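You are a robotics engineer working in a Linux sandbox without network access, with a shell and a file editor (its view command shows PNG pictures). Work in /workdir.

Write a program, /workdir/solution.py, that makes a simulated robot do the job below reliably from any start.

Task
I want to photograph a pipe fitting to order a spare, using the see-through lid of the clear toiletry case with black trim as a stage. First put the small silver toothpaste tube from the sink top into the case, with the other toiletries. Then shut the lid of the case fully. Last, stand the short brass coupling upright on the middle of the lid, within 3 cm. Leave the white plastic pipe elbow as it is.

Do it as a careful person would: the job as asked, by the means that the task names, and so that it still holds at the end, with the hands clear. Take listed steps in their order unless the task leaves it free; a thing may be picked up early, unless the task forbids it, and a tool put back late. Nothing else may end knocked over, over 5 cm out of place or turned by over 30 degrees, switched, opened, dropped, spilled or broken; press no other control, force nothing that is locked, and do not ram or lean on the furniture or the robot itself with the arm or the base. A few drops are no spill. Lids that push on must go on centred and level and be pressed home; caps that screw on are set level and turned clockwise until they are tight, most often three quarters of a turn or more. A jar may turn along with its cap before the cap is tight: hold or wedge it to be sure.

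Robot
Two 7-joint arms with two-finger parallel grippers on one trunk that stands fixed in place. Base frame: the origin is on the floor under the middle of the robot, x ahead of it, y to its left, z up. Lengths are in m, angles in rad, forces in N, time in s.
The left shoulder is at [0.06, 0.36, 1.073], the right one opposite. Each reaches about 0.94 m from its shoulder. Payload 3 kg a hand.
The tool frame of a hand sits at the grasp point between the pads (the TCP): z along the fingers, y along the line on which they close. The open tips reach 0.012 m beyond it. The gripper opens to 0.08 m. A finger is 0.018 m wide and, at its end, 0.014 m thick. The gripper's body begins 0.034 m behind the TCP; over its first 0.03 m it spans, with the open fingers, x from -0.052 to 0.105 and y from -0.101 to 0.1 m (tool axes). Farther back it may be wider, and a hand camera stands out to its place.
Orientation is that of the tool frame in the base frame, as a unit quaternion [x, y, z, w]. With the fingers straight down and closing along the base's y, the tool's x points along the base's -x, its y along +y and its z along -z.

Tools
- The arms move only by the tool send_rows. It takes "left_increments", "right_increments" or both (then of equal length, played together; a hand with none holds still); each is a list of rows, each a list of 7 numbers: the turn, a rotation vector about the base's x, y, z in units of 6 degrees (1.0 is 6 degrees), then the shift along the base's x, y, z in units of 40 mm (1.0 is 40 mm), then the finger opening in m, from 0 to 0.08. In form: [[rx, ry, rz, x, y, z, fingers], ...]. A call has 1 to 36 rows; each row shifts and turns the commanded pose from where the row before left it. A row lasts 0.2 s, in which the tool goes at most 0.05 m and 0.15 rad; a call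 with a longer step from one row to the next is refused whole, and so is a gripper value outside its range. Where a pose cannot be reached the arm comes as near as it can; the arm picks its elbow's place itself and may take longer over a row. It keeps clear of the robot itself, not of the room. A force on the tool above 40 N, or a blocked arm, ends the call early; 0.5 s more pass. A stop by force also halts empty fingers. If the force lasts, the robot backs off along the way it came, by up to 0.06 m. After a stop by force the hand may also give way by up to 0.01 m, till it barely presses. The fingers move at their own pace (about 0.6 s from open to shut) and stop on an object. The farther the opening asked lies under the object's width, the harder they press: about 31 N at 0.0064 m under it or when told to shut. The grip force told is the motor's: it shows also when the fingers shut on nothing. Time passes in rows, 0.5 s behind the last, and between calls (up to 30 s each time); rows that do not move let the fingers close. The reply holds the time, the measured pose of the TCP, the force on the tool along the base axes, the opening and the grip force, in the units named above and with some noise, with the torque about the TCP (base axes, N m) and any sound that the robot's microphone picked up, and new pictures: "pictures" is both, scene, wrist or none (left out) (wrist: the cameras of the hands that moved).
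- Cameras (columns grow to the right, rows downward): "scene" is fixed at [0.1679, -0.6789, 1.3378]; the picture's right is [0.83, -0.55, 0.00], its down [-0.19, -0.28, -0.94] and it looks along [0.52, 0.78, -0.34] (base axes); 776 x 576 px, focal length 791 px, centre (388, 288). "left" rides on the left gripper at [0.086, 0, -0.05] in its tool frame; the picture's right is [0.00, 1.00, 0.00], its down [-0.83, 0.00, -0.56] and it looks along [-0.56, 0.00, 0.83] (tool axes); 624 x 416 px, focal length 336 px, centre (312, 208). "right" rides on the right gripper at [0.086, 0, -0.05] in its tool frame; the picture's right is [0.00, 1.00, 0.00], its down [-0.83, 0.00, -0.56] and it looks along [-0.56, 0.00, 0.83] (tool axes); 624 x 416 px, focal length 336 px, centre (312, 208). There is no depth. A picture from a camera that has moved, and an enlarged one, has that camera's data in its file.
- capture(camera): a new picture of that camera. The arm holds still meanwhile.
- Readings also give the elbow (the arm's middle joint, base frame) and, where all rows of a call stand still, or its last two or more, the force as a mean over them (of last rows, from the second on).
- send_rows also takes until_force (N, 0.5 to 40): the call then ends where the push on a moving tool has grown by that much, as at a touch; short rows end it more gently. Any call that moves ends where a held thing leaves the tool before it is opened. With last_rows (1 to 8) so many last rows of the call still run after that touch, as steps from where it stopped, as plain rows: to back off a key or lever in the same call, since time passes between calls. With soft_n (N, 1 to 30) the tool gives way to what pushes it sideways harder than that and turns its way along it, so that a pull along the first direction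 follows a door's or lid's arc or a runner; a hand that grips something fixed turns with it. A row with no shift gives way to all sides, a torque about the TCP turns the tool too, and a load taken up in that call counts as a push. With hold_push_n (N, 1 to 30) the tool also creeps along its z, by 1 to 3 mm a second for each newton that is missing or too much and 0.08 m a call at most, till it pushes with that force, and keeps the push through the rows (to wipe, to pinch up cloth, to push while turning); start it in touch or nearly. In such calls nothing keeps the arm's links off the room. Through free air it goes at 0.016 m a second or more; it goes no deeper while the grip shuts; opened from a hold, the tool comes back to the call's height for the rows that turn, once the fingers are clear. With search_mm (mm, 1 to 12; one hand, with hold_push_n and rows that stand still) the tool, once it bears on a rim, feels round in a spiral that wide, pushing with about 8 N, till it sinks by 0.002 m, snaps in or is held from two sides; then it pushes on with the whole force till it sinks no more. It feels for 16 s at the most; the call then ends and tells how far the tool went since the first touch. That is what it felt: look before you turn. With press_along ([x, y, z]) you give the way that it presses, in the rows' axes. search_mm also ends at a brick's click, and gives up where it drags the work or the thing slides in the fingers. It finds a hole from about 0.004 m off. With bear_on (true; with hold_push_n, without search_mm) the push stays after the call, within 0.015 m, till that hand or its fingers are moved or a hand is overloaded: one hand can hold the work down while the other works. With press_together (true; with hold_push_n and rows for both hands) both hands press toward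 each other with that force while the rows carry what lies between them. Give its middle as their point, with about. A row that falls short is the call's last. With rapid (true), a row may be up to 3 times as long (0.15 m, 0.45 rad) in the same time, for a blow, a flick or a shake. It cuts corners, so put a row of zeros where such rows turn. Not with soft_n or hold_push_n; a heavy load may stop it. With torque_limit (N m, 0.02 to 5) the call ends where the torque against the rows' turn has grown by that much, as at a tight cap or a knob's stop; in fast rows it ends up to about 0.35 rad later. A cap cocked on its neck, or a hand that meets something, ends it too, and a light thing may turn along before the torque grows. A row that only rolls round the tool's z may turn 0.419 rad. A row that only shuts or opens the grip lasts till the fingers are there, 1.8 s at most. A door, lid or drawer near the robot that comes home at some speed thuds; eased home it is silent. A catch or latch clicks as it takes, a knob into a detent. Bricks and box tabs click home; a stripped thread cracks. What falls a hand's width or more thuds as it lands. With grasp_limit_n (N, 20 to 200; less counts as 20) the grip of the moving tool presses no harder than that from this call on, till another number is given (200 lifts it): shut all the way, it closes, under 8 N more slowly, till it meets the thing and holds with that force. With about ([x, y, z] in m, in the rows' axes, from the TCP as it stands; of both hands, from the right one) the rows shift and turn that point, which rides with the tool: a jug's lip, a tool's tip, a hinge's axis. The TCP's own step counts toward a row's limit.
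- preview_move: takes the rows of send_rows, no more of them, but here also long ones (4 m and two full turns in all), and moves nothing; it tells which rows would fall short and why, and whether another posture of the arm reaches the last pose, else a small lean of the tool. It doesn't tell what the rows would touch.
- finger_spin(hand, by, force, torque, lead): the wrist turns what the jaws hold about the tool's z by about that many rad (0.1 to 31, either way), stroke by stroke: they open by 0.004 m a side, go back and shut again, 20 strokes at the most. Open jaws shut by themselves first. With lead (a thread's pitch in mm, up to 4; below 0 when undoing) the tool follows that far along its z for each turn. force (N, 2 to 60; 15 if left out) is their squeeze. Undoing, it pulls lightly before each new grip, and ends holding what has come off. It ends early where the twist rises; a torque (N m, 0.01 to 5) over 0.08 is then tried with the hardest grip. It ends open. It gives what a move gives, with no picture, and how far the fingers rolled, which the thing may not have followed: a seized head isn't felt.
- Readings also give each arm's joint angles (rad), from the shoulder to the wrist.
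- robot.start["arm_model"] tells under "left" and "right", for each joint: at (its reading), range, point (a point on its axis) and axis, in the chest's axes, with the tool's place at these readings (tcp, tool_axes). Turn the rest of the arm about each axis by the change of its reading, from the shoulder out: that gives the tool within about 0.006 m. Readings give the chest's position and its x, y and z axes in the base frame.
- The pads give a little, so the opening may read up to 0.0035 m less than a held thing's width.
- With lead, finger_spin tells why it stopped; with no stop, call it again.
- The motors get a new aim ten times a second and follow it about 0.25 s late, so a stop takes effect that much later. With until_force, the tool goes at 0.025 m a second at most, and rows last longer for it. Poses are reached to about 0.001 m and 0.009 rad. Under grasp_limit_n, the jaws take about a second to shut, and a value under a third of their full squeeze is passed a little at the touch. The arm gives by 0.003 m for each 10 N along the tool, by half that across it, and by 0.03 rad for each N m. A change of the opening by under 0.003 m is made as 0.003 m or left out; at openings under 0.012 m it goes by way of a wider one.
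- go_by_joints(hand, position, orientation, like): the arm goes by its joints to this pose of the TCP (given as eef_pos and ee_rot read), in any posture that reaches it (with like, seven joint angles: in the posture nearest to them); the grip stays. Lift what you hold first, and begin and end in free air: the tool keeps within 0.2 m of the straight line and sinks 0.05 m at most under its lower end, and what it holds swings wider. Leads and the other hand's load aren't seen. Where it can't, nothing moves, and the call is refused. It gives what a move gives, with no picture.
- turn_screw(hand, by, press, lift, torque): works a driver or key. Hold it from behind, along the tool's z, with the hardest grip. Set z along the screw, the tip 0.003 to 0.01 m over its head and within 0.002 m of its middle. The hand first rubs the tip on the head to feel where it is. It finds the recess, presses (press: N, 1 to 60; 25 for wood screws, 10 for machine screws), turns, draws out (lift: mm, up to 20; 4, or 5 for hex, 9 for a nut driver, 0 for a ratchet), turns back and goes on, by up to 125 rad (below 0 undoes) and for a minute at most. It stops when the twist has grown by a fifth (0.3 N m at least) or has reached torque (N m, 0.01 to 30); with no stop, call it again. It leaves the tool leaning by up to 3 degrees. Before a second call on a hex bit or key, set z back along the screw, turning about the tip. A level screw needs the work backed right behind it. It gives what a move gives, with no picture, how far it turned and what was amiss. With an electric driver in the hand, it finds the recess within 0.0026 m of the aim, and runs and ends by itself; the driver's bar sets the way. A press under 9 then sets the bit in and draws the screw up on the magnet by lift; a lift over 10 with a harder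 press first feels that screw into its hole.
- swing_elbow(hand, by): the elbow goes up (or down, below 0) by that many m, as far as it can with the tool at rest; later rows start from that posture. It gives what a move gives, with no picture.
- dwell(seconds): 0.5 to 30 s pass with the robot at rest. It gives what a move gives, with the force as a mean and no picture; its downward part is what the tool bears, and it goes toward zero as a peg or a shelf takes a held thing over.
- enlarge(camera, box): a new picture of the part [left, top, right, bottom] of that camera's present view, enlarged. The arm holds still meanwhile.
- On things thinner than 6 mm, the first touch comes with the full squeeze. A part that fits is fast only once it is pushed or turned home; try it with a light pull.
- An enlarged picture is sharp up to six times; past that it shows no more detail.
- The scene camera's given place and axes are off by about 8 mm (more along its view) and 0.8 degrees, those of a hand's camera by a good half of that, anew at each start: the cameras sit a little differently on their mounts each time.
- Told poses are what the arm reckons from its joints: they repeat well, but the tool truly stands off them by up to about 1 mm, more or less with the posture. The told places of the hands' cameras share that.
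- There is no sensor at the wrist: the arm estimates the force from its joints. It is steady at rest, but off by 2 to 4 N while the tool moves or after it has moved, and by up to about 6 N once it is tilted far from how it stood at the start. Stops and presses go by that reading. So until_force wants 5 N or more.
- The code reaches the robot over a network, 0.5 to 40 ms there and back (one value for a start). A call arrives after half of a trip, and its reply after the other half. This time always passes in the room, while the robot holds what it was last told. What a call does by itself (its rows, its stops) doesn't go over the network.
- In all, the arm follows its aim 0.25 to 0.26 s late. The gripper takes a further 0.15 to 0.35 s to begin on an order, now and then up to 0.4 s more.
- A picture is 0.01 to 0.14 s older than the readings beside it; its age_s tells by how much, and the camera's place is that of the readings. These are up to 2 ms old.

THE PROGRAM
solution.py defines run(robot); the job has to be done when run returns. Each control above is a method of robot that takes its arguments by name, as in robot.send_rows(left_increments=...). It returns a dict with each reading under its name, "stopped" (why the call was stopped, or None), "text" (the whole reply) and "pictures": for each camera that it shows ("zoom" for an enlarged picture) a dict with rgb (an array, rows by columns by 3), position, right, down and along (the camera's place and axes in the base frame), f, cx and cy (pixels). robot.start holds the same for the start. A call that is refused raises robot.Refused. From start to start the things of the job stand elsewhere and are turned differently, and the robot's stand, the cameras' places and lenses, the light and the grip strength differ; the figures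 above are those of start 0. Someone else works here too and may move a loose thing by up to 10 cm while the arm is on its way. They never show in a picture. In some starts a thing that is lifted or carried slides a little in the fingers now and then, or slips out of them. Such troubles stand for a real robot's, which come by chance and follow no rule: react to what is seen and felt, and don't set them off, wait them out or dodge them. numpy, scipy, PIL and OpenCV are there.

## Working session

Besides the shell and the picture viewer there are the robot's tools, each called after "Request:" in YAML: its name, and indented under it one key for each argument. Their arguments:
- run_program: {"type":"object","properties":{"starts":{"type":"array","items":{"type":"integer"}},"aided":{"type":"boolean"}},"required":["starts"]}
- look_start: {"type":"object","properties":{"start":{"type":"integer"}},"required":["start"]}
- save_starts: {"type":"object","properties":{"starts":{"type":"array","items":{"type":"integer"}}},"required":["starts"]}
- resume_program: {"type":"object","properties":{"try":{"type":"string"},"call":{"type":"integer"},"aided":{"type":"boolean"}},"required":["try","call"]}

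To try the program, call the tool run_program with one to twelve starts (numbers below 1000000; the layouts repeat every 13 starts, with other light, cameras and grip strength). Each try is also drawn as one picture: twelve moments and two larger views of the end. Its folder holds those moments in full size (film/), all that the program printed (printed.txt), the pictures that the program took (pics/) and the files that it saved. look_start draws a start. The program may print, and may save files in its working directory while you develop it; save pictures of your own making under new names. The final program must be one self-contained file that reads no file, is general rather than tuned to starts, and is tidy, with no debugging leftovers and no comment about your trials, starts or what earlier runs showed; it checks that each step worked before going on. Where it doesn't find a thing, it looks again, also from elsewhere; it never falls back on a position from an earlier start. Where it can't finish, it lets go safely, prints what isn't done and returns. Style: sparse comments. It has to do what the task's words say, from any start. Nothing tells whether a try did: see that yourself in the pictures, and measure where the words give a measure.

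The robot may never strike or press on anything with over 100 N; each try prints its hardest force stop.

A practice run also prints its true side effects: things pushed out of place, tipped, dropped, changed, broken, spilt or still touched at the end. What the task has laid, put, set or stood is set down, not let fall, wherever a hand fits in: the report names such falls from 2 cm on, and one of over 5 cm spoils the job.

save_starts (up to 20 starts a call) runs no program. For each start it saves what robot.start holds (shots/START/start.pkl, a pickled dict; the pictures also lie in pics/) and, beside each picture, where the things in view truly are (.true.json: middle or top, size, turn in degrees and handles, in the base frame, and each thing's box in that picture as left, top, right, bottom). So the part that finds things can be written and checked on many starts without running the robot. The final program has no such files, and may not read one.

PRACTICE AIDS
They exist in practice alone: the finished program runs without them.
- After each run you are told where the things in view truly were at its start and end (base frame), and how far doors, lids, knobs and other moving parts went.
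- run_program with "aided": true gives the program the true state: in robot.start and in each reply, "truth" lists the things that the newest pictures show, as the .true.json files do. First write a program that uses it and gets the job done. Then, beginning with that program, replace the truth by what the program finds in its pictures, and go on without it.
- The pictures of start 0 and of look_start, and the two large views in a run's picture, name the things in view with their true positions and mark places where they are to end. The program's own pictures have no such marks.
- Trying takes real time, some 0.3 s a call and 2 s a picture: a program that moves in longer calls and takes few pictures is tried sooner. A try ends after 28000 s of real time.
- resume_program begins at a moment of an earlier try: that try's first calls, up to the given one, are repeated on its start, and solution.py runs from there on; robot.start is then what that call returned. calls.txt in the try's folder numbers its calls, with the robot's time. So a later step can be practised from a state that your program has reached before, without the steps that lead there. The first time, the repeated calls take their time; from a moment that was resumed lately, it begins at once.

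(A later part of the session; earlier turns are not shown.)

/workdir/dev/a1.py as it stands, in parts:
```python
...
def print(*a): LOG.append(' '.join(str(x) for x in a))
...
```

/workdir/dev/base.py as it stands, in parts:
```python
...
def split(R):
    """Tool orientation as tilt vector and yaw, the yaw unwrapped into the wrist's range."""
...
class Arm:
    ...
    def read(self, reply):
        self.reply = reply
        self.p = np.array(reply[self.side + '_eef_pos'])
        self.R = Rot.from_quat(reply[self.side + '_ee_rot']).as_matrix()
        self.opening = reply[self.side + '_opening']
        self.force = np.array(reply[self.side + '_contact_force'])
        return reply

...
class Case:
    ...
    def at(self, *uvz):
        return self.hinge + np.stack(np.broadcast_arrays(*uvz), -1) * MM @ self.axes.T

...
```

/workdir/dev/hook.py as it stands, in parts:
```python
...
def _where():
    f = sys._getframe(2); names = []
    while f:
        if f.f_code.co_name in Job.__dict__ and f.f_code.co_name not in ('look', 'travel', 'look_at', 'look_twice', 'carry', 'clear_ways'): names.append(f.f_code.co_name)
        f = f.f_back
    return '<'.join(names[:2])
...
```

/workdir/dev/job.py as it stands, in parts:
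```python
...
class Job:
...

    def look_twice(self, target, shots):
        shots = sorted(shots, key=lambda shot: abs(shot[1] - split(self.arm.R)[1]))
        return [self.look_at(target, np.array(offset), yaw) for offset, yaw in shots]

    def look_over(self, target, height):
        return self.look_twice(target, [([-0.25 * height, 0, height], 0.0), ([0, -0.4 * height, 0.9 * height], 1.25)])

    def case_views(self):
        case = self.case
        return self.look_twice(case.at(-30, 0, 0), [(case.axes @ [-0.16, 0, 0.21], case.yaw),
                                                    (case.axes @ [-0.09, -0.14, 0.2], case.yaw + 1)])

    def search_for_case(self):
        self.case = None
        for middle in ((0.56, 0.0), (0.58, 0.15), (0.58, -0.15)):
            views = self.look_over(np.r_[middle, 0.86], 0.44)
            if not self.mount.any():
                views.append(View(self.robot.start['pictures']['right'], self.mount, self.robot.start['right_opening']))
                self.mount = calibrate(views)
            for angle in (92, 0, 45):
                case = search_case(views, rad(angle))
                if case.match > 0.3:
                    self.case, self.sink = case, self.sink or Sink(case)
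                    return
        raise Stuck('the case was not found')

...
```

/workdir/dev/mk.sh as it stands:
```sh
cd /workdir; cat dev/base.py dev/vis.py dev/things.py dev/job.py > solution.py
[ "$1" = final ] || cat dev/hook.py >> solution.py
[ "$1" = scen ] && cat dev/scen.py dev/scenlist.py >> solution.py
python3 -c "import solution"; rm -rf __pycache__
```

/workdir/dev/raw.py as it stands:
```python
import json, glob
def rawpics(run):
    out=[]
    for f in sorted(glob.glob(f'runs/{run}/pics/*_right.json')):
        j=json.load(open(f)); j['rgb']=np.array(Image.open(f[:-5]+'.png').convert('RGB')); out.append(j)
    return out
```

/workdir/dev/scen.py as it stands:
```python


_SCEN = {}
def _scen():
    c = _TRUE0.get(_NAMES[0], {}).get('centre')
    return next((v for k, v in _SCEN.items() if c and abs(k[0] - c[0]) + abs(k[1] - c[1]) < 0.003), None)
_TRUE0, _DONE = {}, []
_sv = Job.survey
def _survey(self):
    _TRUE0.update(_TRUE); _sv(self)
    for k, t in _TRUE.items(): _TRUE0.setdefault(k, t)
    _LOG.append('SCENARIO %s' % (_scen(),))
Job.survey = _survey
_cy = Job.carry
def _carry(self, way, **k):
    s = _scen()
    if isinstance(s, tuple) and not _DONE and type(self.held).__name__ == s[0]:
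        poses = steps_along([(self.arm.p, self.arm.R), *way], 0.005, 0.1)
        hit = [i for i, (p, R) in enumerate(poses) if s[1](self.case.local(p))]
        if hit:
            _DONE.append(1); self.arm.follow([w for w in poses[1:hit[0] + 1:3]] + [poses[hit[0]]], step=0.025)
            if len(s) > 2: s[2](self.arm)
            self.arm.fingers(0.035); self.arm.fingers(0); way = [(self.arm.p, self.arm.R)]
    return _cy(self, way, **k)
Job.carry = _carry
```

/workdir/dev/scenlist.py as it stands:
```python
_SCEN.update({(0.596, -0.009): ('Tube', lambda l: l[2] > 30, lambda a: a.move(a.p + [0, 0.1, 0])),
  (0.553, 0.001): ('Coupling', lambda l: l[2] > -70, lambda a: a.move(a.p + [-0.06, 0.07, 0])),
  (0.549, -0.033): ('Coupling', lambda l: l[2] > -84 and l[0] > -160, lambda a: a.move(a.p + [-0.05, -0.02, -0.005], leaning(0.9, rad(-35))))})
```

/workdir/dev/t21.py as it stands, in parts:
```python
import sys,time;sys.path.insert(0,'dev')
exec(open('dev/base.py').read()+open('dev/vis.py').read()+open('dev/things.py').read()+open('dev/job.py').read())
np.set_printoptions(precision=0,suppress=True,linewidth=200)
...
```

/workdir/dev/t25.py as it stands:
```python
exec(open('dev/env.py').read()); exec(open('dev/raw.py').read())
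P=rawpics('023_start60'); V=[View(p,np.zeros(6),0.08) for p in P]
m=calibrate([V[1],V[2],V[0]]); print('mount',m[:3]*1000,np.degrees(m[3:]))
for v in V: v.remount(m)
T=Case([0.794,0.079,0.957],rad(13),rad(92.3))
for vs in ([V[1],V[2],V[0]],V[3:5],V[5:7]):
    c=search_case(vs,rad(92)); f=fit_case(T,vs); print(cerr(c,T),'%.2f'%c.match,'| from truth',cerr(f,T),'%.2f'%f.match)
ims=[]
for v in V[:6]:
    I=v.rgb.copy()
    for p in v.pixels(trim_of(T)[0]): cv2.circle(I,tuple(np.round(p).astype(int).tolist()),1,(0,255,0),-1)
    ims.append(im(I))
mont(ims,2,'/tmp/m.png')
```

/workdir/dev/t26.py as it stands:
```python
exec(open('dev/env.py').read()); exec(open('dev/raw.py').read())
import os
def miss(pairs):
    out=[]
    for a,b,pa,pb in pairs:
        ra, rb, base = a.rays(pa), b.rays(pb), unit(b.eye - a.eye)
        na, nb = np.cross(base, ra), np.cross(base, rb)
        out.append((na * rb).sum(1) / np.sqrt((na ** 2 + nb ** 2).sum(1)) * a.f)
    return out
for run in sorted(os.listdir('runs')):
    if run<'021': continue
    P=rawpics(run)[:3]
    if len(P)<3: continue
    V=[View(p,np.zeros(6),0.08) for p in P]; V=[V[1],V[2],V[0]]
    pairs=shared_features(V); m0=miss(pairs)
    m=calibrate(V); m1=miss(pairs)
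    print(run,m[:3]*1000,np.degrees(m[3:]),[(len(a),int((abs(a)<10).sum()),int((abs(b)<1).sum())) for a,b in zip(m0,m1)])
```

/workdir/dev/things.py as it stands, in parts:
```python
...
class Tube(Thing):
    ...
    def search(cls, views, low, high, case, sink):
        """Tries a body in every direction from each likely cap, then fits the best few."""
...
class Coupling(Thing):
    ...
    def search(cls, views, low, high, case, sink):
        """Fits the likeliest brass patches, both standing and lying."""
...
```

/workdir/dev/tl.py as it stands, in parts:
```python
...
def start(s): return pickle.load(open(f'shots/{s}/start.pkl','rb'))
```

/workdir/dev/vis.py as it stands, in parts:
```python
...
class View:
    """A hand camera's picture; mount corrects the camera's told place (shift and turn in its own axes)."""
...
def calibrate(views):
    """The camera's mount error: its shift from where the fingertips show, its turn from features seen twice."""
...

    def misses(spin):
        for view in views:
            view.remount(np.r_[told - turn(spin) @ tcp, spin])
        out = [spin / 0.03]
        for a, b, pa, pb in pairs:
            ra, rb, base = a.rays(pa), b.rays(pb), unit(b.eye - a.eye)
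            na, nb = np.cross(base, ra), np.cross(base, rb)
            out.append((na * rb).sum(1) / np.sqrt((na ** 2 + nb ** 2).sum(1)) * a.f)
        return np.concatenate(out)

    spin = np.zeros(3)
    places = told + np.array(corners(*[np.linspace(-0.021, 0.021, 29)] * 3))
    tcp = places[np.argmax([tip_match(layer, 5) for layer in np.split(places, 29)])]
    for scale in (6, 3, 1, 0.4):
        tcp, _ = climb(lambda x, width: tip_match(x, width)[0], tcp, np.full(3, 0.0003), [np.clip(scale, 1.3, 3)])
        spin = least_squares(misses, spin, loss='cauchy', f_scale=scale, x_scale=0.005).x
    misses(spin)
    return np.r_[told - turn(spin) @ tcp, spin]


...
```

```bash
cd /workdir && cat > dev/ed.py <<'EOF'
def edit(p, pairs):
    s=open(p).read()
    for a,b in pairs:
        assert s.count(a)==1,(p,s.count(a),a)
        s=s.replace(a,b)
    open(p,'w').write(s)
EOF
python3 - <<'EOF'
exec(open('/workdir/dev/ed.py').read())
edit('dev/vis.py',[
('''    def misses(spin):
''','''    def misses(spin, scale):
'''),
("        out = [spin / 0.03]\n","        out = [spin / 0.012]\n"),
('''            out.append((na * rb).sum(1) / np.sqrt((na ** 2 + nb ** 2).sum(1)) * a.f)
''','''            miss = (na * rb).sum(1) / np.sqrt((na ** 2 + nb ** 2).sum(1)) * a.f / scale
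            out.append(np.sign(miss) * np.sqrt(np.log1p(miss ** 2)))
'''),
('''        spin = least_squares(misses, spin, loss='cauchy', f_scale=scale, x_scale=0.005).x
    misses(spin)
''','''        spin = least_squares(misses, spin, bounds=(-0.04, 0.04), x_scale=0.005, args=[scale]).x
    misses(spin, 1)
'''),
])
edit('dev/job.py',[
('''    def look_twice(self, target, shots):''','''    def look_from(self, target, shots):'''),
("return self.look_twice(target, [([-0.25","return self.look_from(target, [([-0.25"),
('''        return self.look_twice(case.at(-30, 0, 0), [(case.axes @ [-0.16, 0, 0.21], case.yaw),
                                                    (case''','''        return self.look_from(case.at(-30, 0, 0), [(case.axes @ [-0.16, 0, 0.21], case.yaw),
                                                   (case'''),
('''        self.case = None
        for middle in ((0.56, 0.0), (0.58, 0.15), (0.58, -0.15)):
            views = self.look_over(np.r_[middle, 0.86], 0.44)
            if not self.mount.any():
                views.append(View(self.robot.start['pictures']['right'], self.mount, self.robot.start['right_opening']))
                self.mount = calibrate(views)
''','''        self.case, start = None, self.robot.start
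        shots = [([-0.11, 0, 0.44], 0.0), ([-0.22, -0.12, 0.36], 0.5), ([0, -0.18, 0.4], 1.25)]
        for middle in ((0.58, 0.0), (0.58, 0.15), (0.58, -0.15)):
            views = self.look_from(np.r_[middle, 0.86], shots)
            self.mount = calibrate(views + [View(start['pictures']['right'], self.mount, start['right_opening'])])
'''),
])
edit('dev/hook.py',[("'look_twice'","'look_from'")])
EOF
python3 dev/t26.py | cut -d'[' -f1-3 | paste - - ; python3 dev/t25.py | head -2
```

```text
021_start26 [-0.3 -4.2  0.6] [0.  0.3 0.1] 	021_start27 [-2.7 -2.8 -3.3] [-0.4 -0.6  0.1] 
021_start28 [ 0.5 -0.9 11.4] [-0.   0.2 -0.4] 	021_start35 [ 1.8 -6.1 -1.7] [-0.1  0.4 -0.1] 
021_start36 [-1.2 -4.4  1.2] [-0.4  0.   0.3] 	021_start38 [ 0.5  1.3 -3.8] [-0.4  0.6  0.1] 
022_start39 [  1.4  -0.5 -11.1] [-0.4 -0.1  0.3] 	022_start40 [-1.1 -0.   7.2] [ 0.  -0.5  0.3] 
022_start41 [3.4 0.4 5.2] [-0.4 -0.1 -0.3] 	022_start42 [-1.2  0.1  2.6] [-0.3  0.1  0.5] 
022_start43 [1.5 4.9 3.1] [-0.3 -0.3  0.4] 	022_start44 [ 1.3 -1.3  1. ] [ 0.2  0.3 -0. ] 
022_start45 [ 1.9 -0.1  5.9] [-0.1  0.4 -0.3] 	022_start46 [-0.3 -0.5 -3.6] [-0.1 -0.1 -0. ] 
022_start47 [ 5.8 -6.8 -1.7] [-0.5 -0.6 -0. ] 	022_start48 [-0.8  0.  -3.8] [0.1 0.4 0.1] 
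022_start49 [-6.8  3.9  3.7] [ 0.   0.1 -0.3] 	022_start50 [ -2.8   0.6 -11.4] [ 0.2 -0.1 -0.3] 
023_start54 [ 1.  -1.5 -2.6] [-0.   0.3  0.8] 	023_start55 [ 3.5 -2.8 -3.3] [-0.3  0.   0. ] 
023_start56 [-1.9  1.7  3.2] [-0.4  0.1 -0.1] 	023_start57 [0.4 3.9 4. ] [ 0.4 -0.3 -0.5] 
023_start58 [-6.7  0.1 -7.6] [0.2 0.2 0.1] 	023_start59 [ 0.1 -1.4 -9.2] [ 0.3  0.3 -0.2] 
023_start60 [ 1.9  0.1 -5.3] [0.2 0.3 0. ] 	023_start61 [ 1.7  1.  -0.5] [-0.1  0.1  0. ] 
023_start62 [-3.7  1.4 -0.4] [0.1 0.2 0.3] 	023_start63 [0.9 0.4 2.9] [ 0.2 -0.1  0.2] 
023_start64 [-2.5  0.9 -5.1] [-0.5  0.   0.1] 	023_start66 [ 3.4 -6.4 -3.8] [-0.1  0.1  0.2] 
mount [ 1.9  0.1 -5.3] [0.2 0.3 0. ]
[-0.8  1.2 -1.6  0.2  2.3] 0.56 | from truth [-0.7  1.3 -1.6  0.3  2.4] 0.56
```

```bash
cd /workdir && sh dev/mk.sh && cat > dev/marg.py <<'EOF'
import sys,re,glob,numpy as np
for d in sorted(glob.glob('/workdir/runs/%s_*'%sys.argv[1])):
    try: L=open(d+'/log.txt').read().split('\n')
    except OSError: continue
    def ms(key,tag): return [float(m) for l in L if l.strip().startswith(tag) for m in re.findall(key+r' \[[^;]*? m([\d.]+)',l)]
    def err(key,tag): return max([np.abs([float(x) for x in m.split()]).max() for l in L if l.strip().startswith(tag) for m in re.findall(key+r' \[[^;]*? ERR \[([^\]]*)\]',l)] or [0])
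    F=max([np.linalg.norm([float(x) for x in m.split()]) for l in L for m in re.findall(r' F\[([^\]]*)\]',l)] or [0])
    ev=[l.strip()[:24] for l in L if re.search(r'close_on -> m|has_slid -> True|find -> False|is_in -> False|unmoved -> False|left the tool|unreachable',l)]
    print(d.split('/')[-1],'case',ms('case','find_case'),err('case','find_case'),'tube',ms('Tube','find '),err('Tube','find '),'coup',ms('Coupling','find '),err('Coupling','find '),ms('Coupling','coupling_on'),'F%.0f'%F,[e.replace('close_on -> ','').replace(' -> True','').split(':')[0] for e in ev])
EOF
```

```text
(no output)
```

Request:
run_program:
  starts: [60,73,67,68,69,70,71,72,76,77]
  aided: true

```text
start 60: the program ran to its end; ended at 120 s after 98 calls; force stops 0; side effects: none; picture: runs/024_start60/film.png
truly, at the start (base frame, m): travel toothpaste middle [0.639, 0.042, 0.855], turned -60.0 degrees; clear toiletry case middle [0.765, 0.052, 0.907], turned -77.0 degrees; clear toiletry case lid middle [0.804, 0.084, 0.993], turned to 92.3 degrees (shut 0.0, open 95.0); brass coupling middle [0.506, 0.076, 0.861], turned 158.0 degrees; bathroom window middle [0.956, -0.133, 1.246], slid to 0.0 (shut 0.0, open 0.46); small hairbrush middle [0.737, 0.057, 0.9], turned -78.0 degrees; air freshener can button middle [0.453, -0.457, 0.968], slid to -0.0 (shut 0.0, open 0.004); travel spray middle [0.738, 0.066, 0.876], turned -73.0 degrees; artificial boxwood middle [0.461, -0.276, 0.824], turned -95.0 degrees; artificial cactus middle [0.476, -0.196, 0.872], turned -94.0 degrees; toothbrush case middle [0.768, 0.077, 0.889], turned -72.0 degrees; artificial ivy middle [0.483, -0.35, 0.821], turned -94.0 degrees
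truly, at the end (base frame, m): travel toothpaste middle [0.785, 0.075, 0.925], turned 97.0 degrees; clear toiletry case middle [0.77, 0.054, 0.907], turned -77.0 degrees; clear toiletry case lid middle [0.763, 0.075, 0.967], turned to -0.0 degrees (shut 0.0, open 95.0); brass coupling middle [0.766, 0.073, 0.996], turned 127.0 degrees; bathroom window middle [0.956, -0.133, 1.246], slid to 0.0 (shut 0.0, open 0.46); small hairbrush middle [0.741, 0.059, 0.9], turned -78.0 degrees; toothbrush case middle [0.773, 0.079, 0.889], turned -72.0 degrees; travel spray middle [0.742, 0.068, 0.876], turned -73.0 degrees; sink cold tap middle [0.832, 0.246, 0.927], turned to 0.0 degrees (shut 0.0, open 80.0); shower curtain middle [0.372, 0.701, 1.049], its own corners [[0.069, 0.702, 0.171], [0.705, 0.687, 0.171], [0.68, 0.727, 1.93], [0.1, 0.767, 1.93]], 3% lying open; pop-up rod middle [0.858, 0.306, 0.926], slid to -0.0 (shut 0.0, open 0.03)
truly, parts that move: clear toiletry case lid turns from 0 (shut) to 95 (open) degrees: 92.3 at the start, 0 to 92.4 on the way, -0 at the end; bathroom window slides from 0 (shut) to 460 (open) mm: 0 at the start, 0 to 0 on the way, 0 at the end; air freshener can button slides from 0 (shut) to 4 (open) mm: -0 at the start, -0 to -0 on the way, -0 at the end; sink cold tap turns from 0 (shut) to 80 (open) degrees: 0 at the start, 0 to 0 on the way, 0 at the end; sink hot tap turns from 0 (shut) to 80 (open) degrees: 0 at the start, 0 to 0 on the way, 0 at the end; pop-up rod slides from 0 (shut) to 30 (open) mm: -0 at the start, -0 to -0 on the way, -0 at the end; pop-up stopper slides from 0 (shut) to 12 (open) mm: 0 at the start, 0 to 0 on the way, 0 at the end; flush lever turns from 0 (shut) to 28 (open) degrees: -0 at the start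, -0 to -0 on the way, -0 at the end

start 73: the program ran to its end; ended at 120 s after 98 calls; force stops 0; side effects: none; picture: runs/024_start73/film.png
truly, at the start (base frame, m): travel toothpaste middle [0.639, 0.042, 0.855], turned -60.0 degrees; clear toiletry case middle [0.765, 0.052, 0.907], turned -77.0 degrees; clear toiletry case lid middle [0.804, 0.084, 0.993], turned to 92.3 degrees (shut 0.0, open 95.0); brass coupling middle [0.506, 0.076, 0.861], turned 158.0 degrees; soap dispenser pump middle [0.806, 0.512, 1.002], slid to -0.0 (shut 0.0, open 0.014); bathroom window middle [0.956, -0.133, 1.246], slid to 0.0 (shut 0.0, open 0.46); sink hot tap middle [0.832, 0.365, 0.927], turned to 0.0 degrees (shut 0.0, open 80.0); sink cold tap middle [0.832, 0.247, 0.927], turned to 0.0 degrees (shut 0.0, open 80.0)
truly, at the end (base frame, m): travel toothpaste middle [0.778, 0.072, 0.925], turned 94.0 degrees; clear toiletry case middle [0.77, 0.053, 0.907], turned -78.0 degrees; clear toiletry case lid middle [0.763, 0.075, 0.967], turned to -0.0 degrees (shut 0.0, open 95.0); brass coupling middle [0.766, 0.072, 0.996], turned 114.0 degrees; bathroom window middle [0.956, -0.133, 1.246], slid to 0.0 (shut 0.0, open 0.46); small hairbrush middle [0.741, 0.059, 0.9], turned -78.0 degrees; toothbrush case middle [0.773, 0.078, 0.889], turned -73.0 degrees; travel spray middle [0.743, 0.067, 0.876], turned -74.0 degrees; sink cold tap middle [0.832, 0.247, 0.927], turned to 0.0 degrees (shut 0.0, open 80.0); shower curtain middle [0.372, 0.702, 1.049], its own corners [[0.069, 0.702, 0.171], [0.705, 0.687, 0.171], [0.68, 0.727, 1.93], [0.1, 0.767, 1.93]], 3% lying open; pop-up rod middle [0.858, 0.306, 0.926], slid to -0.0 (shut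 0.0, open 0.03)
truly, parts that move: clear toiletry case lid turns from 0 (shut) to 95 (open) degrees: 92.3 at the start, 0 to 92.3 on the way, -0 at the end; soap dispenser pump slides from 0 (shut) to 14 (open) mm: -0 at the start, -0 to -0 on the way, -0 at the end; bathroom window slides from 0 (shut) to 460 (open) mm: 0 at the start, 0 to 0 on the way, 0 at the end; sink hot tap turns from 0 (shut) to 80 (open) degrees: 0 at the start, 0 to 0 on the way, 0 at the end; sink cold tap turns from 0 (shut) to 80 (open) degrees: 0 at the start, 0 to 0 on the way, 0 at the end; pop-up rod slides from 0 (shut) to 30 (open) mm: -0 at the start, -0 to -0 on the way, -0 at the end; pop-up stopper slides from 0 (shut) to 12 (open) mm: 0 at the start, 0 to 0 on the way, 0 at the end; flush lever turns from 0 (shut) to 28 (open) degrees: -0 at the start, -0 to -0 on the way, -0 at the end

start 67: the program ran to its end; ended at 117 s after 96 calls; force stops 0; side effects: none; picture: runs/024_start67/film.png
truly, at the start (base frame, m): travel toothpaste middle [0.549, -0.033, 0.855], turned 159.0 degrees; clear toiletry case middle [0.665, 0.002, 0.907], turned -77.0 degrees; clear toiletry case lid middle [0.704, 0.034, 0.993], turned to 92.3 degrees (shut 0.0, open 95.0); brass coupling middle [0.351, 0.017, 0.861], turned -38.0 degrees; bathroom window middle [0.856, -0.183, 1.246], slid to 0.0 (shut 0.0, open 0.46); soap dispenser pump middle [0.706, 0.462, 1.002], slid to -0.0 (shut 0.0, open 0.014); sink cold tap middle [0.732, 0.196, 0.927], turned to 0.0 degrees (shut 0.0, open 80.0); sink hot tap middle [0.732, 0.315, 0.927], turned to 0.0 degrees (shut 0.0, open 80.0); pop-up rod middle [0.758, 0.256, 0.926], slid to -0.0 (shut 0.0, open 0.03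); small hairbrush middle [0.637, 0.007, 0.9], turned -78.0 degrees; oval sponge middle [0.723, 0.381, 0.877]; soap dispenser middle [0.714, 0.457, 0.919], turned -125.0 degrees; travel spray middle [0.638, 0.016, 0.876], turned -73.0 degrees; toothbrush case middle [0.668, 0.027, 0.889], turned -72.0 degrees; artificial cactus middle [0.376, -0.246, 0.872], turned -94.0 degrees; artificial boxwood middle [0.361, -0.326, 0.824], turned -95.0 degrees
truly, at the end (base frame, m): travel toothpaste middle [0.681, 0.022, 0.925], turned -85.0 degrees; clear toiletry case middle [0.669, 0.002, 0.907], turned -78.0 degrees; clear toiletry case lid middle [0.662, 0.023, 0.967], turned to -0.0 degrees (shut 0.0, open 95.0); brass coupling middle [0.664, 0.022, 0.996], turned -37.0 degrees; bathroom window middle [0.856, -0.183, 1.246], slid to 0.0 (shut 0.0, open 0.46); small hairbrush middle [0.64, 0.008, 0.9], turned -78.0 degrees; toothbrush case middle [0.672, 0.027, 0.889], turned -73.0 degrees; travel spray middle [0.641, 0.016, 0.876], turned -74.0 degrees; sink cold tap middle [0.732, 0.196, 0.927], turned to 0.0 degrees (shut 0.0, open 80.0); shower curtain middle [0.272, 0.651, 1.049], its own corners [[-0.031, 0.652, 0.171], [0.605, 0.637, 0.171], [0.58, 0.677, 1.93], [0.0, 0.717, 1.93]], 3% lying open; pop-up rod middle [0.758, 0.256, 0.926], slid to -0.0 (shut 0.0, open 0.03); soap dispenser pump middle [0.706, 0.462, 1.002], slid to -0.0 (shut 0.0, open 0.014)
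truly, parts that move: clear toiletry case lid turns from 0 (shut) to 95 (open) degrees: 92.3 at the start, 0 to 92.4 on the way, -0 at the end; bathroom window slides from 0 (shut) to 460 (open) mm: 0 at the start, 0 to 0 on the way, 0 at the end; soap dispenser pump slides from 0 (shut) to 14 (open) mm: -0 at the start, -0 to -0 on the way, -0 at the end; sink cold tap turns from 0 (shut) to 80 (open) degrees: 0 at the start, 0 to 0 on the way, 0 at the end; sink hot tap turns from 0 (shut) to 80 (open) degrees: 0 at the start, 0 to 0 on the way, 0 at the end; pop-up rod slides from 0 (shut) to 30 (open) mm: -0 at the start, -0 to -0 on the way, -0 at the end; pop-up stopper slides from 0 (shut) to 12 (open) mm: 0 at the start, 0 to 0 on the way, 0 at the end; flush lever turns from 0 (shut) to 28 (open) degrees: -0 at the start, -0 to -0 on the way, -0 at the end

start 68: the program ran to its end; ended at 115 s after 98 calls; force stops 0; side effects: none; picture: runs/024_start68/film.png
truly, at the start (base frame, m): travel toothpaste middle [0.553, 0.001, 0.855], turned 152.0 degrees; clear toiletry case middle [0.715, 0.002, 0.907], turned -77.0 degrees; clear toiletry case lid middle [0.754, 0.034, 0.993], turned to 92.3 degrees (shut 0.0, open 95.0); brass coupling middle [0.441, -0.032, 0.861], turned -136.0 degrees; soap dispenser pump middle [0.756, 0.462, 1.002], slid to -0.0 (shut 0.0, open 0.014); sink cold tap middle [0.782, 0.197, 0.927], turned to 0.0 degrees (shut 0.0, open 80.0); sink hot tap middle [0.782, 0.315, 0.927], turned to 0.0 degrees (shut 0.0, open 80.0); pop-up rod middle [0.808, 0.256, 0.926], slid to -0.0 (shut 0.0, open 0.03); bathroom window middle [0.906, -0.183, 1.246], slid to 0.0 (shut 0.0, open 0.46); small hairbrush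 middle [0.687, 0.007, 0.9], turned -78.0 degrees; soap dispenser middle [0.764, 0.457, 0.919], turned -125.0 degrees
truly, at the end (base frame, m): travel toothpaste middle [0.725, 0.024, 0.925], turned -89.0 degrees; clear toiletry case middle [0.72, 0.004, 0.907], turned -77.0 degrees; clear toiletry case lid middle [0.713, 0.025, 0.967], turned to -0.0 degrees (shut 0.0, open 95.0); brass coupling middle [0.715, 0.024, 0.996], turned -135.0 degrees; bathroom window middle [0.906, -0.183, 1.246], slid to 0.0 (shut 0.0, open 0.46); small hairbrush middle [0.691, 0.009, 0.9], turned -78.0 degrees; toothbrush case middle [0.722, 0.029, 0.889], turned -72.0 degrees; travel spray middle [0.692, 0.018, 0.876], turned -73.0 degrees; sink cold tap middle [0.782, 0.197, 0.927], turned to 0.0 degrees (shut 0.0, open 80.0); shower curtain middle [0.322, 0.652, 1.049], its own corners [[0.019, 0.652, 0.171], [0.655, 0.637, 0.171], [0.63, 0.677, 1.93], [0.05, 0.717, 1.93]], 3% lying open; pop-up rod middle [0.808, 0.256, 0.926], slid to -0.0 (shut 0.0, open 0.03)
truly, parts that move: clear toiletry case lid turns from 0 (shut) to 95 (open) degrees: 92.3 at the start, -0 to 92.3 on the way, -0 at the end; soap dispenser pump slides from 0 (shut) to 14 (open) mm: -0 at the start, -0 to -0 on the way, -0 at the end; sink cold tap turns from 0 (shut) to 80 (open) degrees: 0 at the start, 0 to 0 on the way, 0 at the end; sink hot tap turns from 0 (shut) to 80 (open) degrees: 0 at the start, 0 to 0 on the way, 0 at the end; pop-up rod slides from 0 (shut) to 30 (open) mm: -0 at the start, -0 to -0 on the way, -0 at the end; bathroom window slides from 0 (shut) to 460 (open) mm: 0 at the start, 0 to 0 on the way, 0 at the end; pop-up stopper slides from 0 (shut) to 12 (open) mm: 0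 at the start, 0 to 0 on the way, 0 at the end; flush lever turns from 0 (shut) to 28 (open) degrees: -0 at the start, -0 to -0 on the way, -0 at the end

start 69: the program ran to its end; ended at 140 s after 118 calls; force stops 0; side effects: none; picture: runs/024_start69/film.png
truly, at the start (base frame, m): travel toothpaste middle [0.596, -0.009, 0.855], turned -156.0 degrees; clear toiletry case middle [0.716, 0.001, 0.907], turned -78.0 degrees; clear toiletry case lid middle [0.756, 0.033, 0.993], turned to 92.3 degrees (shut 0.0, open 95.0); brass coupling middle [0.425, -0.038, 0.861], turned -24.0 degrees; bathroom window middle [0.906, -0.183, 1.246], slid to 0.0 (shut 0.0, open 0.46); soap dispenser pump middle [0.756, 0.462, 1.002], slid to -0.0 (shut 0.0, open 0.014); sink cold tap middle [0.782, 0.196, 0.927], turned to 0.0 degrees (shut 0.0, open 80.0); sink hot tap middle [0.782, 0.315, 0.927], turned to 0.0 degrees (shut 0.0, open 80.0); pop-up rod middle [0.808, 0.256, 0.926], slid to -0.0 (shut 0.0, open 0.03); small hairbrush middle [0.688, 0.008, 0.899], turned -79.0 degrees; oval sponge middle [0.773, 0.381, 0.877]; soap dispenser middle [0.764, 0.457, 0.919], turned -125.0 degrees; toothbrush case middle [0.721, 0.026, 0.889], turned -73.0 degrees; travel spray middle [0.69, 0.016, 0.876], turned -73.0 degrees
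truly, at the end (base frame, m): travel toothpaste middle [0.732, 0.023, 0.925], turned -89.0 degrees; clear toiletry case middle [0.725, 0.004, 0.907], turned -77.0 degrees; clear toiletry case lid middle [0.718, 0.026, 0.967], turned to -0.0 degrees (shut 0.0, open 95.0); brass coupling middle [0.721, 0.025, 0.996], turned -24.0 degrees; bathroom window middle [0.906, -0.183, 1.246], slid to 0.0 (shut 0.0, open 0.46); small hairbrush middle [0.697, 0.011, 0.899], turned -79.0 degrees; toothbrush case middle [0.73, 0.029, 0.889], turned -73.0 degrees; travel spray middle [0.699, 0.019, 0.876], turned -72.0 degrees; sink cold tap middle [0.782, 0.196, 0.927], turned to 0.0 degrees (shut 0.0, open 80.0); shower curtain middle [0.322, 0.651, 1.049], its own corners [[0.019, 0.652, 0.171], [0.655, 0.637, 0.171], [0.63, 0.677, 1.93], [0.05, 0.717, 1.93]], 3% lying open; pop-up rod middle [0.808, 0.256, 0.926], slid to -0.0 (shut 0.0, open 0.03)
truly, parts that move: clear toiletry case lid turns from 0 (shut) to 95 (open) degrees: 92.3 at the start, -0 to 92.7 on the way, -0 at the end; bathroom window slides from 0 (shut) to 460 (open) mm: 0 at the start, 0 to 0 on the way, 0 at the end; soap dispenser pump slides from 0 (shut) to 14 (open) mm: -0 at the start, -0 to -0 on the way, -0 at the end; sink cold tap turns from 0 (shut) to 80 (open) degrees: 0 at the start, 0 to 0 on the way, 0 at the end; sink hot tap turns from 0 (shut) to 80 (open) degrees: 0 at the start, 0 to 0 on the way, 0 at the end; pop-up rod slides from 0 (shut) to 30 (open) mm: -0 at the start, -0 to -0 on the way, -0 at the end; pop-up stopper slides from 0 (shut) to 12 (open) mm: 0 at the start, 0 to 0 on the way, 0 at the end; flush lever turns from 0 (shut) to 28 (open) degrees: -0 at the start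, -0 to -0 on the way, -0 at the end

start 70: the program ran to its end; ended at 145 s after 123 calls; force stops 0; side effects: none; picture: runs/024_start70/film.png
truly, at the start (base frame, m): travel toothpaste middle [0.601, 0.016, 0.855], turned -172.0 degrees; clear toiletry case middle [0.765, 0.002, 0.907], turned -77.0 degrees; clear toiletry case lid middle [0.804, 0.034, 0.993], turned to 92.3 degrees (shut 0.0, open 95.0); brass coupling middle [0.454, 0.038, 0.861], turned -11.0 degrees; bathroom window middle [0.956, -0.183, 1.246], slid to 0.0 (shut 0.0, open 0.46); air freshener can button middle [0.453, -0.507, 0.968], slid to -0.0 (shut 0.0, open 0.004)
truly, at the end (base frame, m): travel toothpaste middle [0.771, 0.025, 0.925], turned -90.0 degrees; clear toiletry case middle [0.769, 0.003, 0.907], turned -77.0 degrees; clear toiletry case lid middle [0.762, 0.025, 0.967], turned to -0.0 degrees (shut 0.0, open 95.0); brass coupling middle [0.765, 0.023, 0.996], turned -12.0 degrees; bathroom window middle [0.956, -0.183, 1.246], slid to 0.0 (shut 0.0, open 0.46); small hairbrush middle [0.741, 0.009, 0.9], turned -77.0 degrees; toothbrush case middle [0.772, 0.028, 0.889], turned -72.0 degrees; travel spray middle [0.741, 0.017, 0.876], turned -73.0 degrees; shower curtain middle [0.372, 0.652, 1.049], its own corners [[0.069, 0.652, 0.171], [0.705, 0.637, 0.171], [0.68, 0.677, 1.93], [0.1, 0.717, 1.93]], 3% lying open; sink cold tap middle [0.832, 0.197, 0.927], turned to 0.0 degrees (shut 0.0, open 80.0); pop-up rod middle [0.858, 0.256, 0.926], slid to -0.0 (shut 0.0, open 0.03)
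truly, parts that move: clear toiletry case lid turns from 0 (shut) to 95 (open) degrees: 92.3 at the start, 0 to 92.4 on the way, -0 at the end; bathroom window slides from 0 (shut) to 460 (open) mm: 0 at the start, 0 to 0 on the way, 0 at the end; air freshener can button slides from 0 (shut) to 4 (open) mm: -0 at the start, -0 to -0 on the way, -0 at the end; sink cold tap turns from 0 (shut) to 80 (open) degrees: 0 at the start, 0 to 0 on the way, 0 at the end; sink hot tap turns from 0 (shut) to 80 (open) degrees: 0 at the start, 0 to 0 on the way, 0 at the end; pop-up rod slides from 0 (shut) to 30 (open) mm: -0 at the start, -0 to -0 on the way, -0 at the end; pop-up stopper slides from 0 (shut) to 12 (open) mm: 0 at the start, 0 to 0 on the way, 0 at the end; flush lever turns from 0 (shut) to 28 (open) degrees: -0 at the start, -0 to -0 on the way, -0 at the end

start 71: the program ran to its end; ended at 116 s after 99 calls; force stops 0; side effects: none; picture: runs/024_start71/film.png
truly, at the start (base frame, m): travel toothpaste middle [0.467, -0.007, 0.855], turned -131.0 degrees; clear toiletry case middle [0.715, 0.002, 0.907], turned -77.0 degrees; clear toiletry case lid middle [0.754, 0.034, 0.993], turned to 92.3 degrees (shut 0.0, open 95.0); brass coupling middle [0.557, -0.056, 0.861], turned 140.0 degrees; bathroom window middle [0.906, -0.183, 1.246], slid to 0.0 (shut 0.0, open 0.46); soap dispenser pump middle [0.756, 0.462, 1.002], slid to -0.0 (shut 0.0, open 0.014); sink cold tap middle [0.782, 0.196, 0.927], turned to 0.0 degrees (shut 0.0, open 80.0); sink hot tap middle [0.782, 0.315, 0.927], turned to 0.0 degrees (shut 0.0, open 80.0); pop-up rod middle [0.808, 0.256, 0.926], slid to -0.0 (shut 0.0, open 0.03)
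truly, at the end (base frame, m): travel toothpaste middle [0.727, 0.021, 0.925], turned -64.0 degrees; clear toiletry case middle [0.721, 0.004, 0.907], turned -78.0 degrees; clear toiletry case lid middle [0.714, 0.026, 0.967], turned to -0.0 degrees (shut 0.0, open 95.0); brass coupling middle [0.716, 0.024, 0.996], turned 141.0 degrees; bathroom window middle [0.906, -0.183, 1.246], slid to 0.0 (shut 0.0, open 0.46); small hairbrush middle [0.693, 0.009, 0.9], turned -79.0 degrees; toothbrush case middle [0.732, 0.031, 0.889], turned -75.0 degrees; travel spray middle [0.694, 0.018, 0.876], turned -73.0 degrees; sink cold tap middle [0.782, 0.196, 0.927], turned to 0.0 degrees (shut 0.0, open 80.0); shower curtain middle [0.322, 0.651, 1.049], its own corners [[0.019, 0.652, 0.171], [0.655, 0.637, 0.171], [0.63, 0.677, 1.93], [0.05, 0.717, 1.93]], 3% lying open; pop-up rod middle [0.808, 0.256, 0.926], slid to -0.0 (shut 0.0, open 0.03)
truly, parts that move: clear toiletry case lid turns from 0 (shut) to 95 (open) degrees: 92.3 at the start, -0 to 92.4 on the way, -0 at the end; bathroom window slides from 0 (shut) to 460 (open) mm: 0 at the start, 0 to 0 on the way, 0 at the end; soap dispenser pump slides from 0 (shut) to 14 (open) mm: -0 at the start, -0 to -0 on the way, -0 at the end; sink cold tap turns from 0 (shut) to 80 (open) degrees: 0 at the start, 0 to 0 on the way, 0 at the end; sink hot tap turns from 0 (shut) to 80 (open) degrees: 0 at the start, 0 to 0 on the way, 0 at the end; pop-up rod slides from 0 (shut) to 30 (open) mm: -0 at the start, -0 to -0 on the way, -0 at the end; pop-up stopper slides from 0 (shut) to 12 (open) mm: 0 at the start, 0 to 0 on the way, 0 at the end; flush lever turns from 0 (shut) to 28 (open) degrees: -0 at the start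, -0 to -0 on the way, -0 at the end

start 72: the program ran to its end; ended at 122 s after 97 calls; force stops 0; side effects: none; picture: runs/024_start72/film.png
truly, at the start (base frame, m): travel toothpaste middle [0.486, 0.001, 0.855], turned -39.0 degrees; clear toiletry case middle [0.665, 0.002, 0.907], turned -77.0 degrees; clear toiletry case lid middle [0.704, 0.034, 0.993], turned to 92.3 degrees (shut 0.0, open 95.0); brass coupling middle [0.362, -0.055, 0.861], turned -175.0 degrees; bathroom window middle [0.856, -0.183, 1.246], slid to 0.0 (shut 0.0, open 0.46); sink cold tap middle [0.732, 0.197, 0.927], turned to 0.0 degrees (shut 0.0, open 80.0); small hairbrush middle [0.637, 0.007, 0.9], turned -78.0 degrees; sink hot tap middle [0.732, 0.315, 0.927], turned to 0.0 degrees (shut 0.0, open 80.0); soap dispenser pump middle [0.706, 0.462, 1.002], slid to -0.0 (shut 0.0, open 0.014); pop-up rod middle [0.758, 0.256, 0.926], slid to -0.0 (shut 0.0, open 0.03); toothbrush case middle [0.668, 0.027, 0.889], turned -72.0 degrees; travel spray middle [0.638, 0.016, 0.876], turned -73.0 degrees
truly, at the end (base frame, m): travel toothpaste middle [0.685, 0.022, 0.925], turned 96.0 degrees; clear toiletry case middle [0.67, 0.005, 0.907], turned -77.0 degrees; clear toiletry case lid middle [0.663, 0.027, 0.967], turned to -0.0 degrees (shut 0.0, open 95.0); brass coupling middle [0.667, 0.024, 0.996], turned -174.0 degrees; bathroom window middle [0.856, -0.183, 1.246], slid to 0.0 (shut 0.0, open 0.46); small hairbrush middle [0.642, 0.011, 0.9], turned -78.0 degrees; toothbrush case middle [0.673, 0.03, 0.889], turned -73.0 degrees; travel spray middle [0.643, 0.019, 0.876], turned -73.0 degrees; sink cold tap middle [0.732, 0.197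, 0.927], turned to 0.0 degrees (shut 0.0, open 80.0); shower curtain middle [0.272, 0.652, 1.049], its own corners [[-0.031, 0.652, 0.171], [0.605, 0.637, 0.171], [0.58, 0.677, 1.93], [0.0, 0.717, 1.93]], 3% lying open; pop-up rod middle [0.758, 0.256, 0.926], slid to -0.0 (shut 0.0, open 0.03); soap dispenser pump middle [0.706, 0.462, 1.002], slid to -0.0 (shut 0.0, open 0.014)
truly, parts that move: clear toiletry case lid turns from 0 (shut) to 95 (open) degrees: 92.3 at the start, 0 to 92.4 on the way, -0 at the end; bathroom window slides from 0 (shut) to 460 (open) mm: 0 at the start, 0 to 0 on the way, 0 at the end; sink cold tap turns from 0 (shut) to 80 (open) degrees: 0 at the start, 0 to 0 on the way, 0 at the end; sink hot tap turns from 0 (shut) to 80 (open) degrees: 0 at the start, 0 to 0 on the way, 0 at the end; soap dispenser pump slides from 0 (shut) to 14 (open) mm: -0 at the start, -0 to -0 on the way, -0 at the end; pop-up rod slides from 0 (shut) to 30 (open) mm: -0 at the start, -0 to -0 on the way, -0 at the end; flush lever turns from 0 (shut) to 28 (open) degrees: -0 at the start, -0 to -0 on the way, -0 at the end; pop-up stopper slides from 0 (shut) to 12 (open) mm: 0 at the start, 0 to 0 on the way, 0 at the end

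start 76: the program ran to its end; ended at 136 s after 118 calls; force stops 0; side effects: none; picture: runs/024_start76/film.png
truly, at the start (base frame, m): travel toothpaste middle [0.539, -0.005, 0.855], turned -25.0 degrees; clear toiletry case middle [0.715, 0.002, 0.907], turned -77.0 degrees; clear toiletry case lid middle [0.754, 0.034, 0.993], turned to 92.3 degrees (shut 0.0, open 95.0); brass coupling middle [0.645, 0.017, 0.861], turned -100.0 degrees; bathroom window middle [0.906, -0.183, 1.246], slid to 0.0 (shut 0.0, open 0.46); small hairbrush middle [0.687, 0.007, 0.9], turned -78.0 degrees; travel spray middle [0.688, 0.016, 0.876], turned -73.0 degrees; toothbrush case middle [0.718, 0.027, 0.889], turned -72.0 degrees; artificial cactus middle [0.426, -0.246, 0.872], turned -94.0 degrees; soap dispenser pump middle [0.756, 0.462, 1.002], slid to -0.0 (shut 0.0, open 0.014)
truly, at the end (base frame, m): travel toothpaste middle [0.735, 0.025, 0.925], turned 99.0 degrees; clear toiletry case middle [0.721, 0.003, 0.907], turned -77.0 degrees; clear toiletry case lid middle [0.714, 0.024, 0.967], turned to -0.0 degrees (shut 0.0, open 95.0); brass coupling middle [0.717, 0.023, 0.996], turned -99.0 degrees; small hairbrush middle [0.693, 0.008, 0.9], turned -77.0 degrees; toothbrush case middle [0.724, 0.028, 0.889], turned -72.0 degrees; travel spray middle [0.694, 0.017, 0.876], turned -73.0 degrees; bathroom window middle [0.906, -0.183, 1.246], slid to 0.0 (shut 0.0, open 0.46); sink cold tap middle [0.782, 0.196, 0.927], turned to 0.0 degrees (shut 0.0, open 80.0); shower curtain middle [0.322, 0.651, 1.049], its own corners [[0.019, 0.652, 0.171], [0.655, 0.637, 0.171], [0.63, 0.677, 1.93], [0.05, 0.717, 1.93]], 3% lying open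; pop-up rod middle [0.808, 0.256, 0.926], slid to -0.0 (shut 0.0, open 0.03); sink hot tap middle [0.782, 0.315, 0.927], turned to 0.0 degrees (shut 0.0, open 80.0)
truly, parts that move: clear toiletry case lid turns from 0 (shut) to 95 (open) degrees: 92.3 at the start, -0 to 92.3 on the way, -0 at the end; bathroom window slides from 0 (shut) to 460 (open) mm: 0 at the start, 0 to 0 on the way, 0 at the end; soap dispenser pump slides from 0 (shut) to 14 (open) mm: -0 at the start, -0 to -0 on the way, -0 at the end; sink cold tap turns from 0 (shut) to 80 (open) degrees: 0 at the start, 0 to 0 on the way, 0 at the end; pop-up rod slides from 0 (shut) to 30 (open) mm: -0 at the start, -0 to -0 on the way, -0 at the end; sink hot tap turns from 0 (shut) to 80 (open) degrees: 0 at the start, 0 to 0 on the way, 0 at the end; pop-up stopper slides from 0 (shut) to 12 (open) mm: 0 at the start, 0 to 0 on the way, 0 at the end; right vanity door turns from 0 (shut) to 105 (open) degrees: 0 at the start, 0 to 0 on the way, 0 at the end

start 77: the program ran to its end; ended at 126 s after 107 calls; force stops 0; side effects: none; picture: runs/024_start77/film.png
truly, at the start (base frame, m): travel toothpaste middle [0.601, 0.004, 0.855], turned 144.0 degrees; clear toiletry case middle [0.715, 0.002, 0.907], turned -77.0 degrees; clear toiletry case lid middle [0.754, 0.034, 0.993], turned to 92.3 degrees (shut 0.0, open 95.0); brass coupling middle [0.506, 0.031, 0.861], turned -165.0 degrees; bathroom window middle [0.906, -0.183, 1.246], slid to 0.0 (shut 0.0, open 0.46); soap dispenser pump middle [0.756, 0.462, 1.002], slid to -0.0 (shut 0.0, open 0.014); sink hot tap middle [0.782, 0.315, 0.927], turned to 0.0 degrees (shut 0.0, open 80.0); pop-up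 rod middle [0.808, 0.256, 0.926], slid to -0.0 (shut 0.0, open 0.03); sink cold tap middle [0.782, 0.196, 0.927], turned to 0.0 degrees (shut 0.0, open 80.0)
truly, at the end (base frame, m): travel toothpaste middle [0.724, 0.022, 0.925], turned -88.0 degrees; clear toiletry case middle [0.717, 0.002, 0.907], turned -78.0 degrees; clear toiletry case lid middle [0.71, 0.024, 0.967], turned to -0.0 degrees (shut 0.0, open 95.0); brass coupling middle [0.711, 0.022, 0.996], turned 120.0 degrees; bathroom window middle [0.906, -0.183, 1.246], slid to 0.0 (shut 0.0, open 0.46); small hairbrush middle [0.689, 0.008, 0.9], turned -78.0 degrees; toothbrush case middle [0.72, 0.027, 0.889], turned -73.0 degrees; travel spray middle [0.689, 0.016, 0.876], turned -73.0 degrees; sink cold tap middle [0.782, 0.196, 0.927], turned to 0.0 degrees (shut 0.0, open 80.0); shower curtain middle [0.322, 0.651, 1.049], its own corners [[0.019, 0.652, 0.171], [0.655, 0.637, 0.171], [0.63, 0.677, 1.93], [0.05, 0.717, 1.93]], 3% lying open; pop-up rod middle [0.808, 0.256, 0.926], slid to -0.0 (shut 0.0, open 0.03)
truly, parts that move: clear toiletry case lid turns from 0 (shut) to 95 (open) degrees: 92.3 at the start, -0 to 93 on the way, -0 at the end; bathroom window slides from 0 (shut) to 460 (open) mm: 0 at the start, 0 to 0 on the way, 0 at the end; soap dispenser pump slides from 0 (shut) to 14 (open) mm: -0 at the start, -0 to -0 on the way, -0 at the end; sink hot tap turns from 0 (shut) to 80 (open) degrees: 0 at the start, 0 to 0 on the way, 0 at the end; pop-up rod slides from 0 (shut) to 30 (open) mm: -0 at the start, -0 to -0 on the way, -0 at the end; sink cold tap turns from 0 (shut) to 80 (open) degrees: 0 at the start, 0 to 0 on the way, 0 at the end; pop-up stopper slides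 from 0 (shut) to 12 (open) mm: 0 at the start, 0 to 0 on the way, 0 at the end
```

```bash
cd /workdir && python3 dev/marg.py 024
```

```text
024_start60 case [0.56, 0.54, 0.44, 0.42] 0.9 tube [0.49] 1.1 coup [0.67] 0.4 [0.81] F8 []
024_start67 case [0.53, 0.51, 0.42, 0.41] 3.1 tube [0.52] 2.2 coup [0.75] 2.2 [0.82] F5 []
024_start68 case [0.53, 0.51, 0.39, 0.37] 1.6 tube [0.47] 1.1 coup [0.7] 1.0 [0.83] F9 []
024_start69 case [0.55, 0.53, 0.42, 0.4] 1.0 tube [0.45, 0.45] 0.9 coup [0.73] 0.9 [0.84] F12 ['moved']
024_start70 case [0.53, 0.52, 0.39, 0.37] 2.4 tube [0.47] 1.2 coup [0.76, 0.76] 1.2 [0.8] F4 ['moved']
024_start71 case [0.55, 0.53, 0.42, 0.4] 1.3 tube [0.44] 1.5 coup [0.65] 1.0 [0.8] F9 []
024_start72 case [0.55, 0.52, 0.43, 0.41] 1.1 tube [0.46] 0.9 coup [0.72] 0.9 [0.81] F8 []
024_start73 case [0.54, 0.52, 0.42, 0.39] 2.0 tube [0.46] 1.8 coup [0.7] 0.9 [0.82] F6 []
024_start76 case [0.55, 0.53, 0.41, 0.4] 1.6 tube [0.48, 0.49] 0.8 coup [0.71] 1.5 [0.8] F10 ['moved']
024_start77 case [0.54, 0.53, 0.43, 0.4, 0.38] 1.9 tube [0.46] 1.2 coup [0.73] 0.9 [0.73] F7 ['case_unmoved -> False']
```

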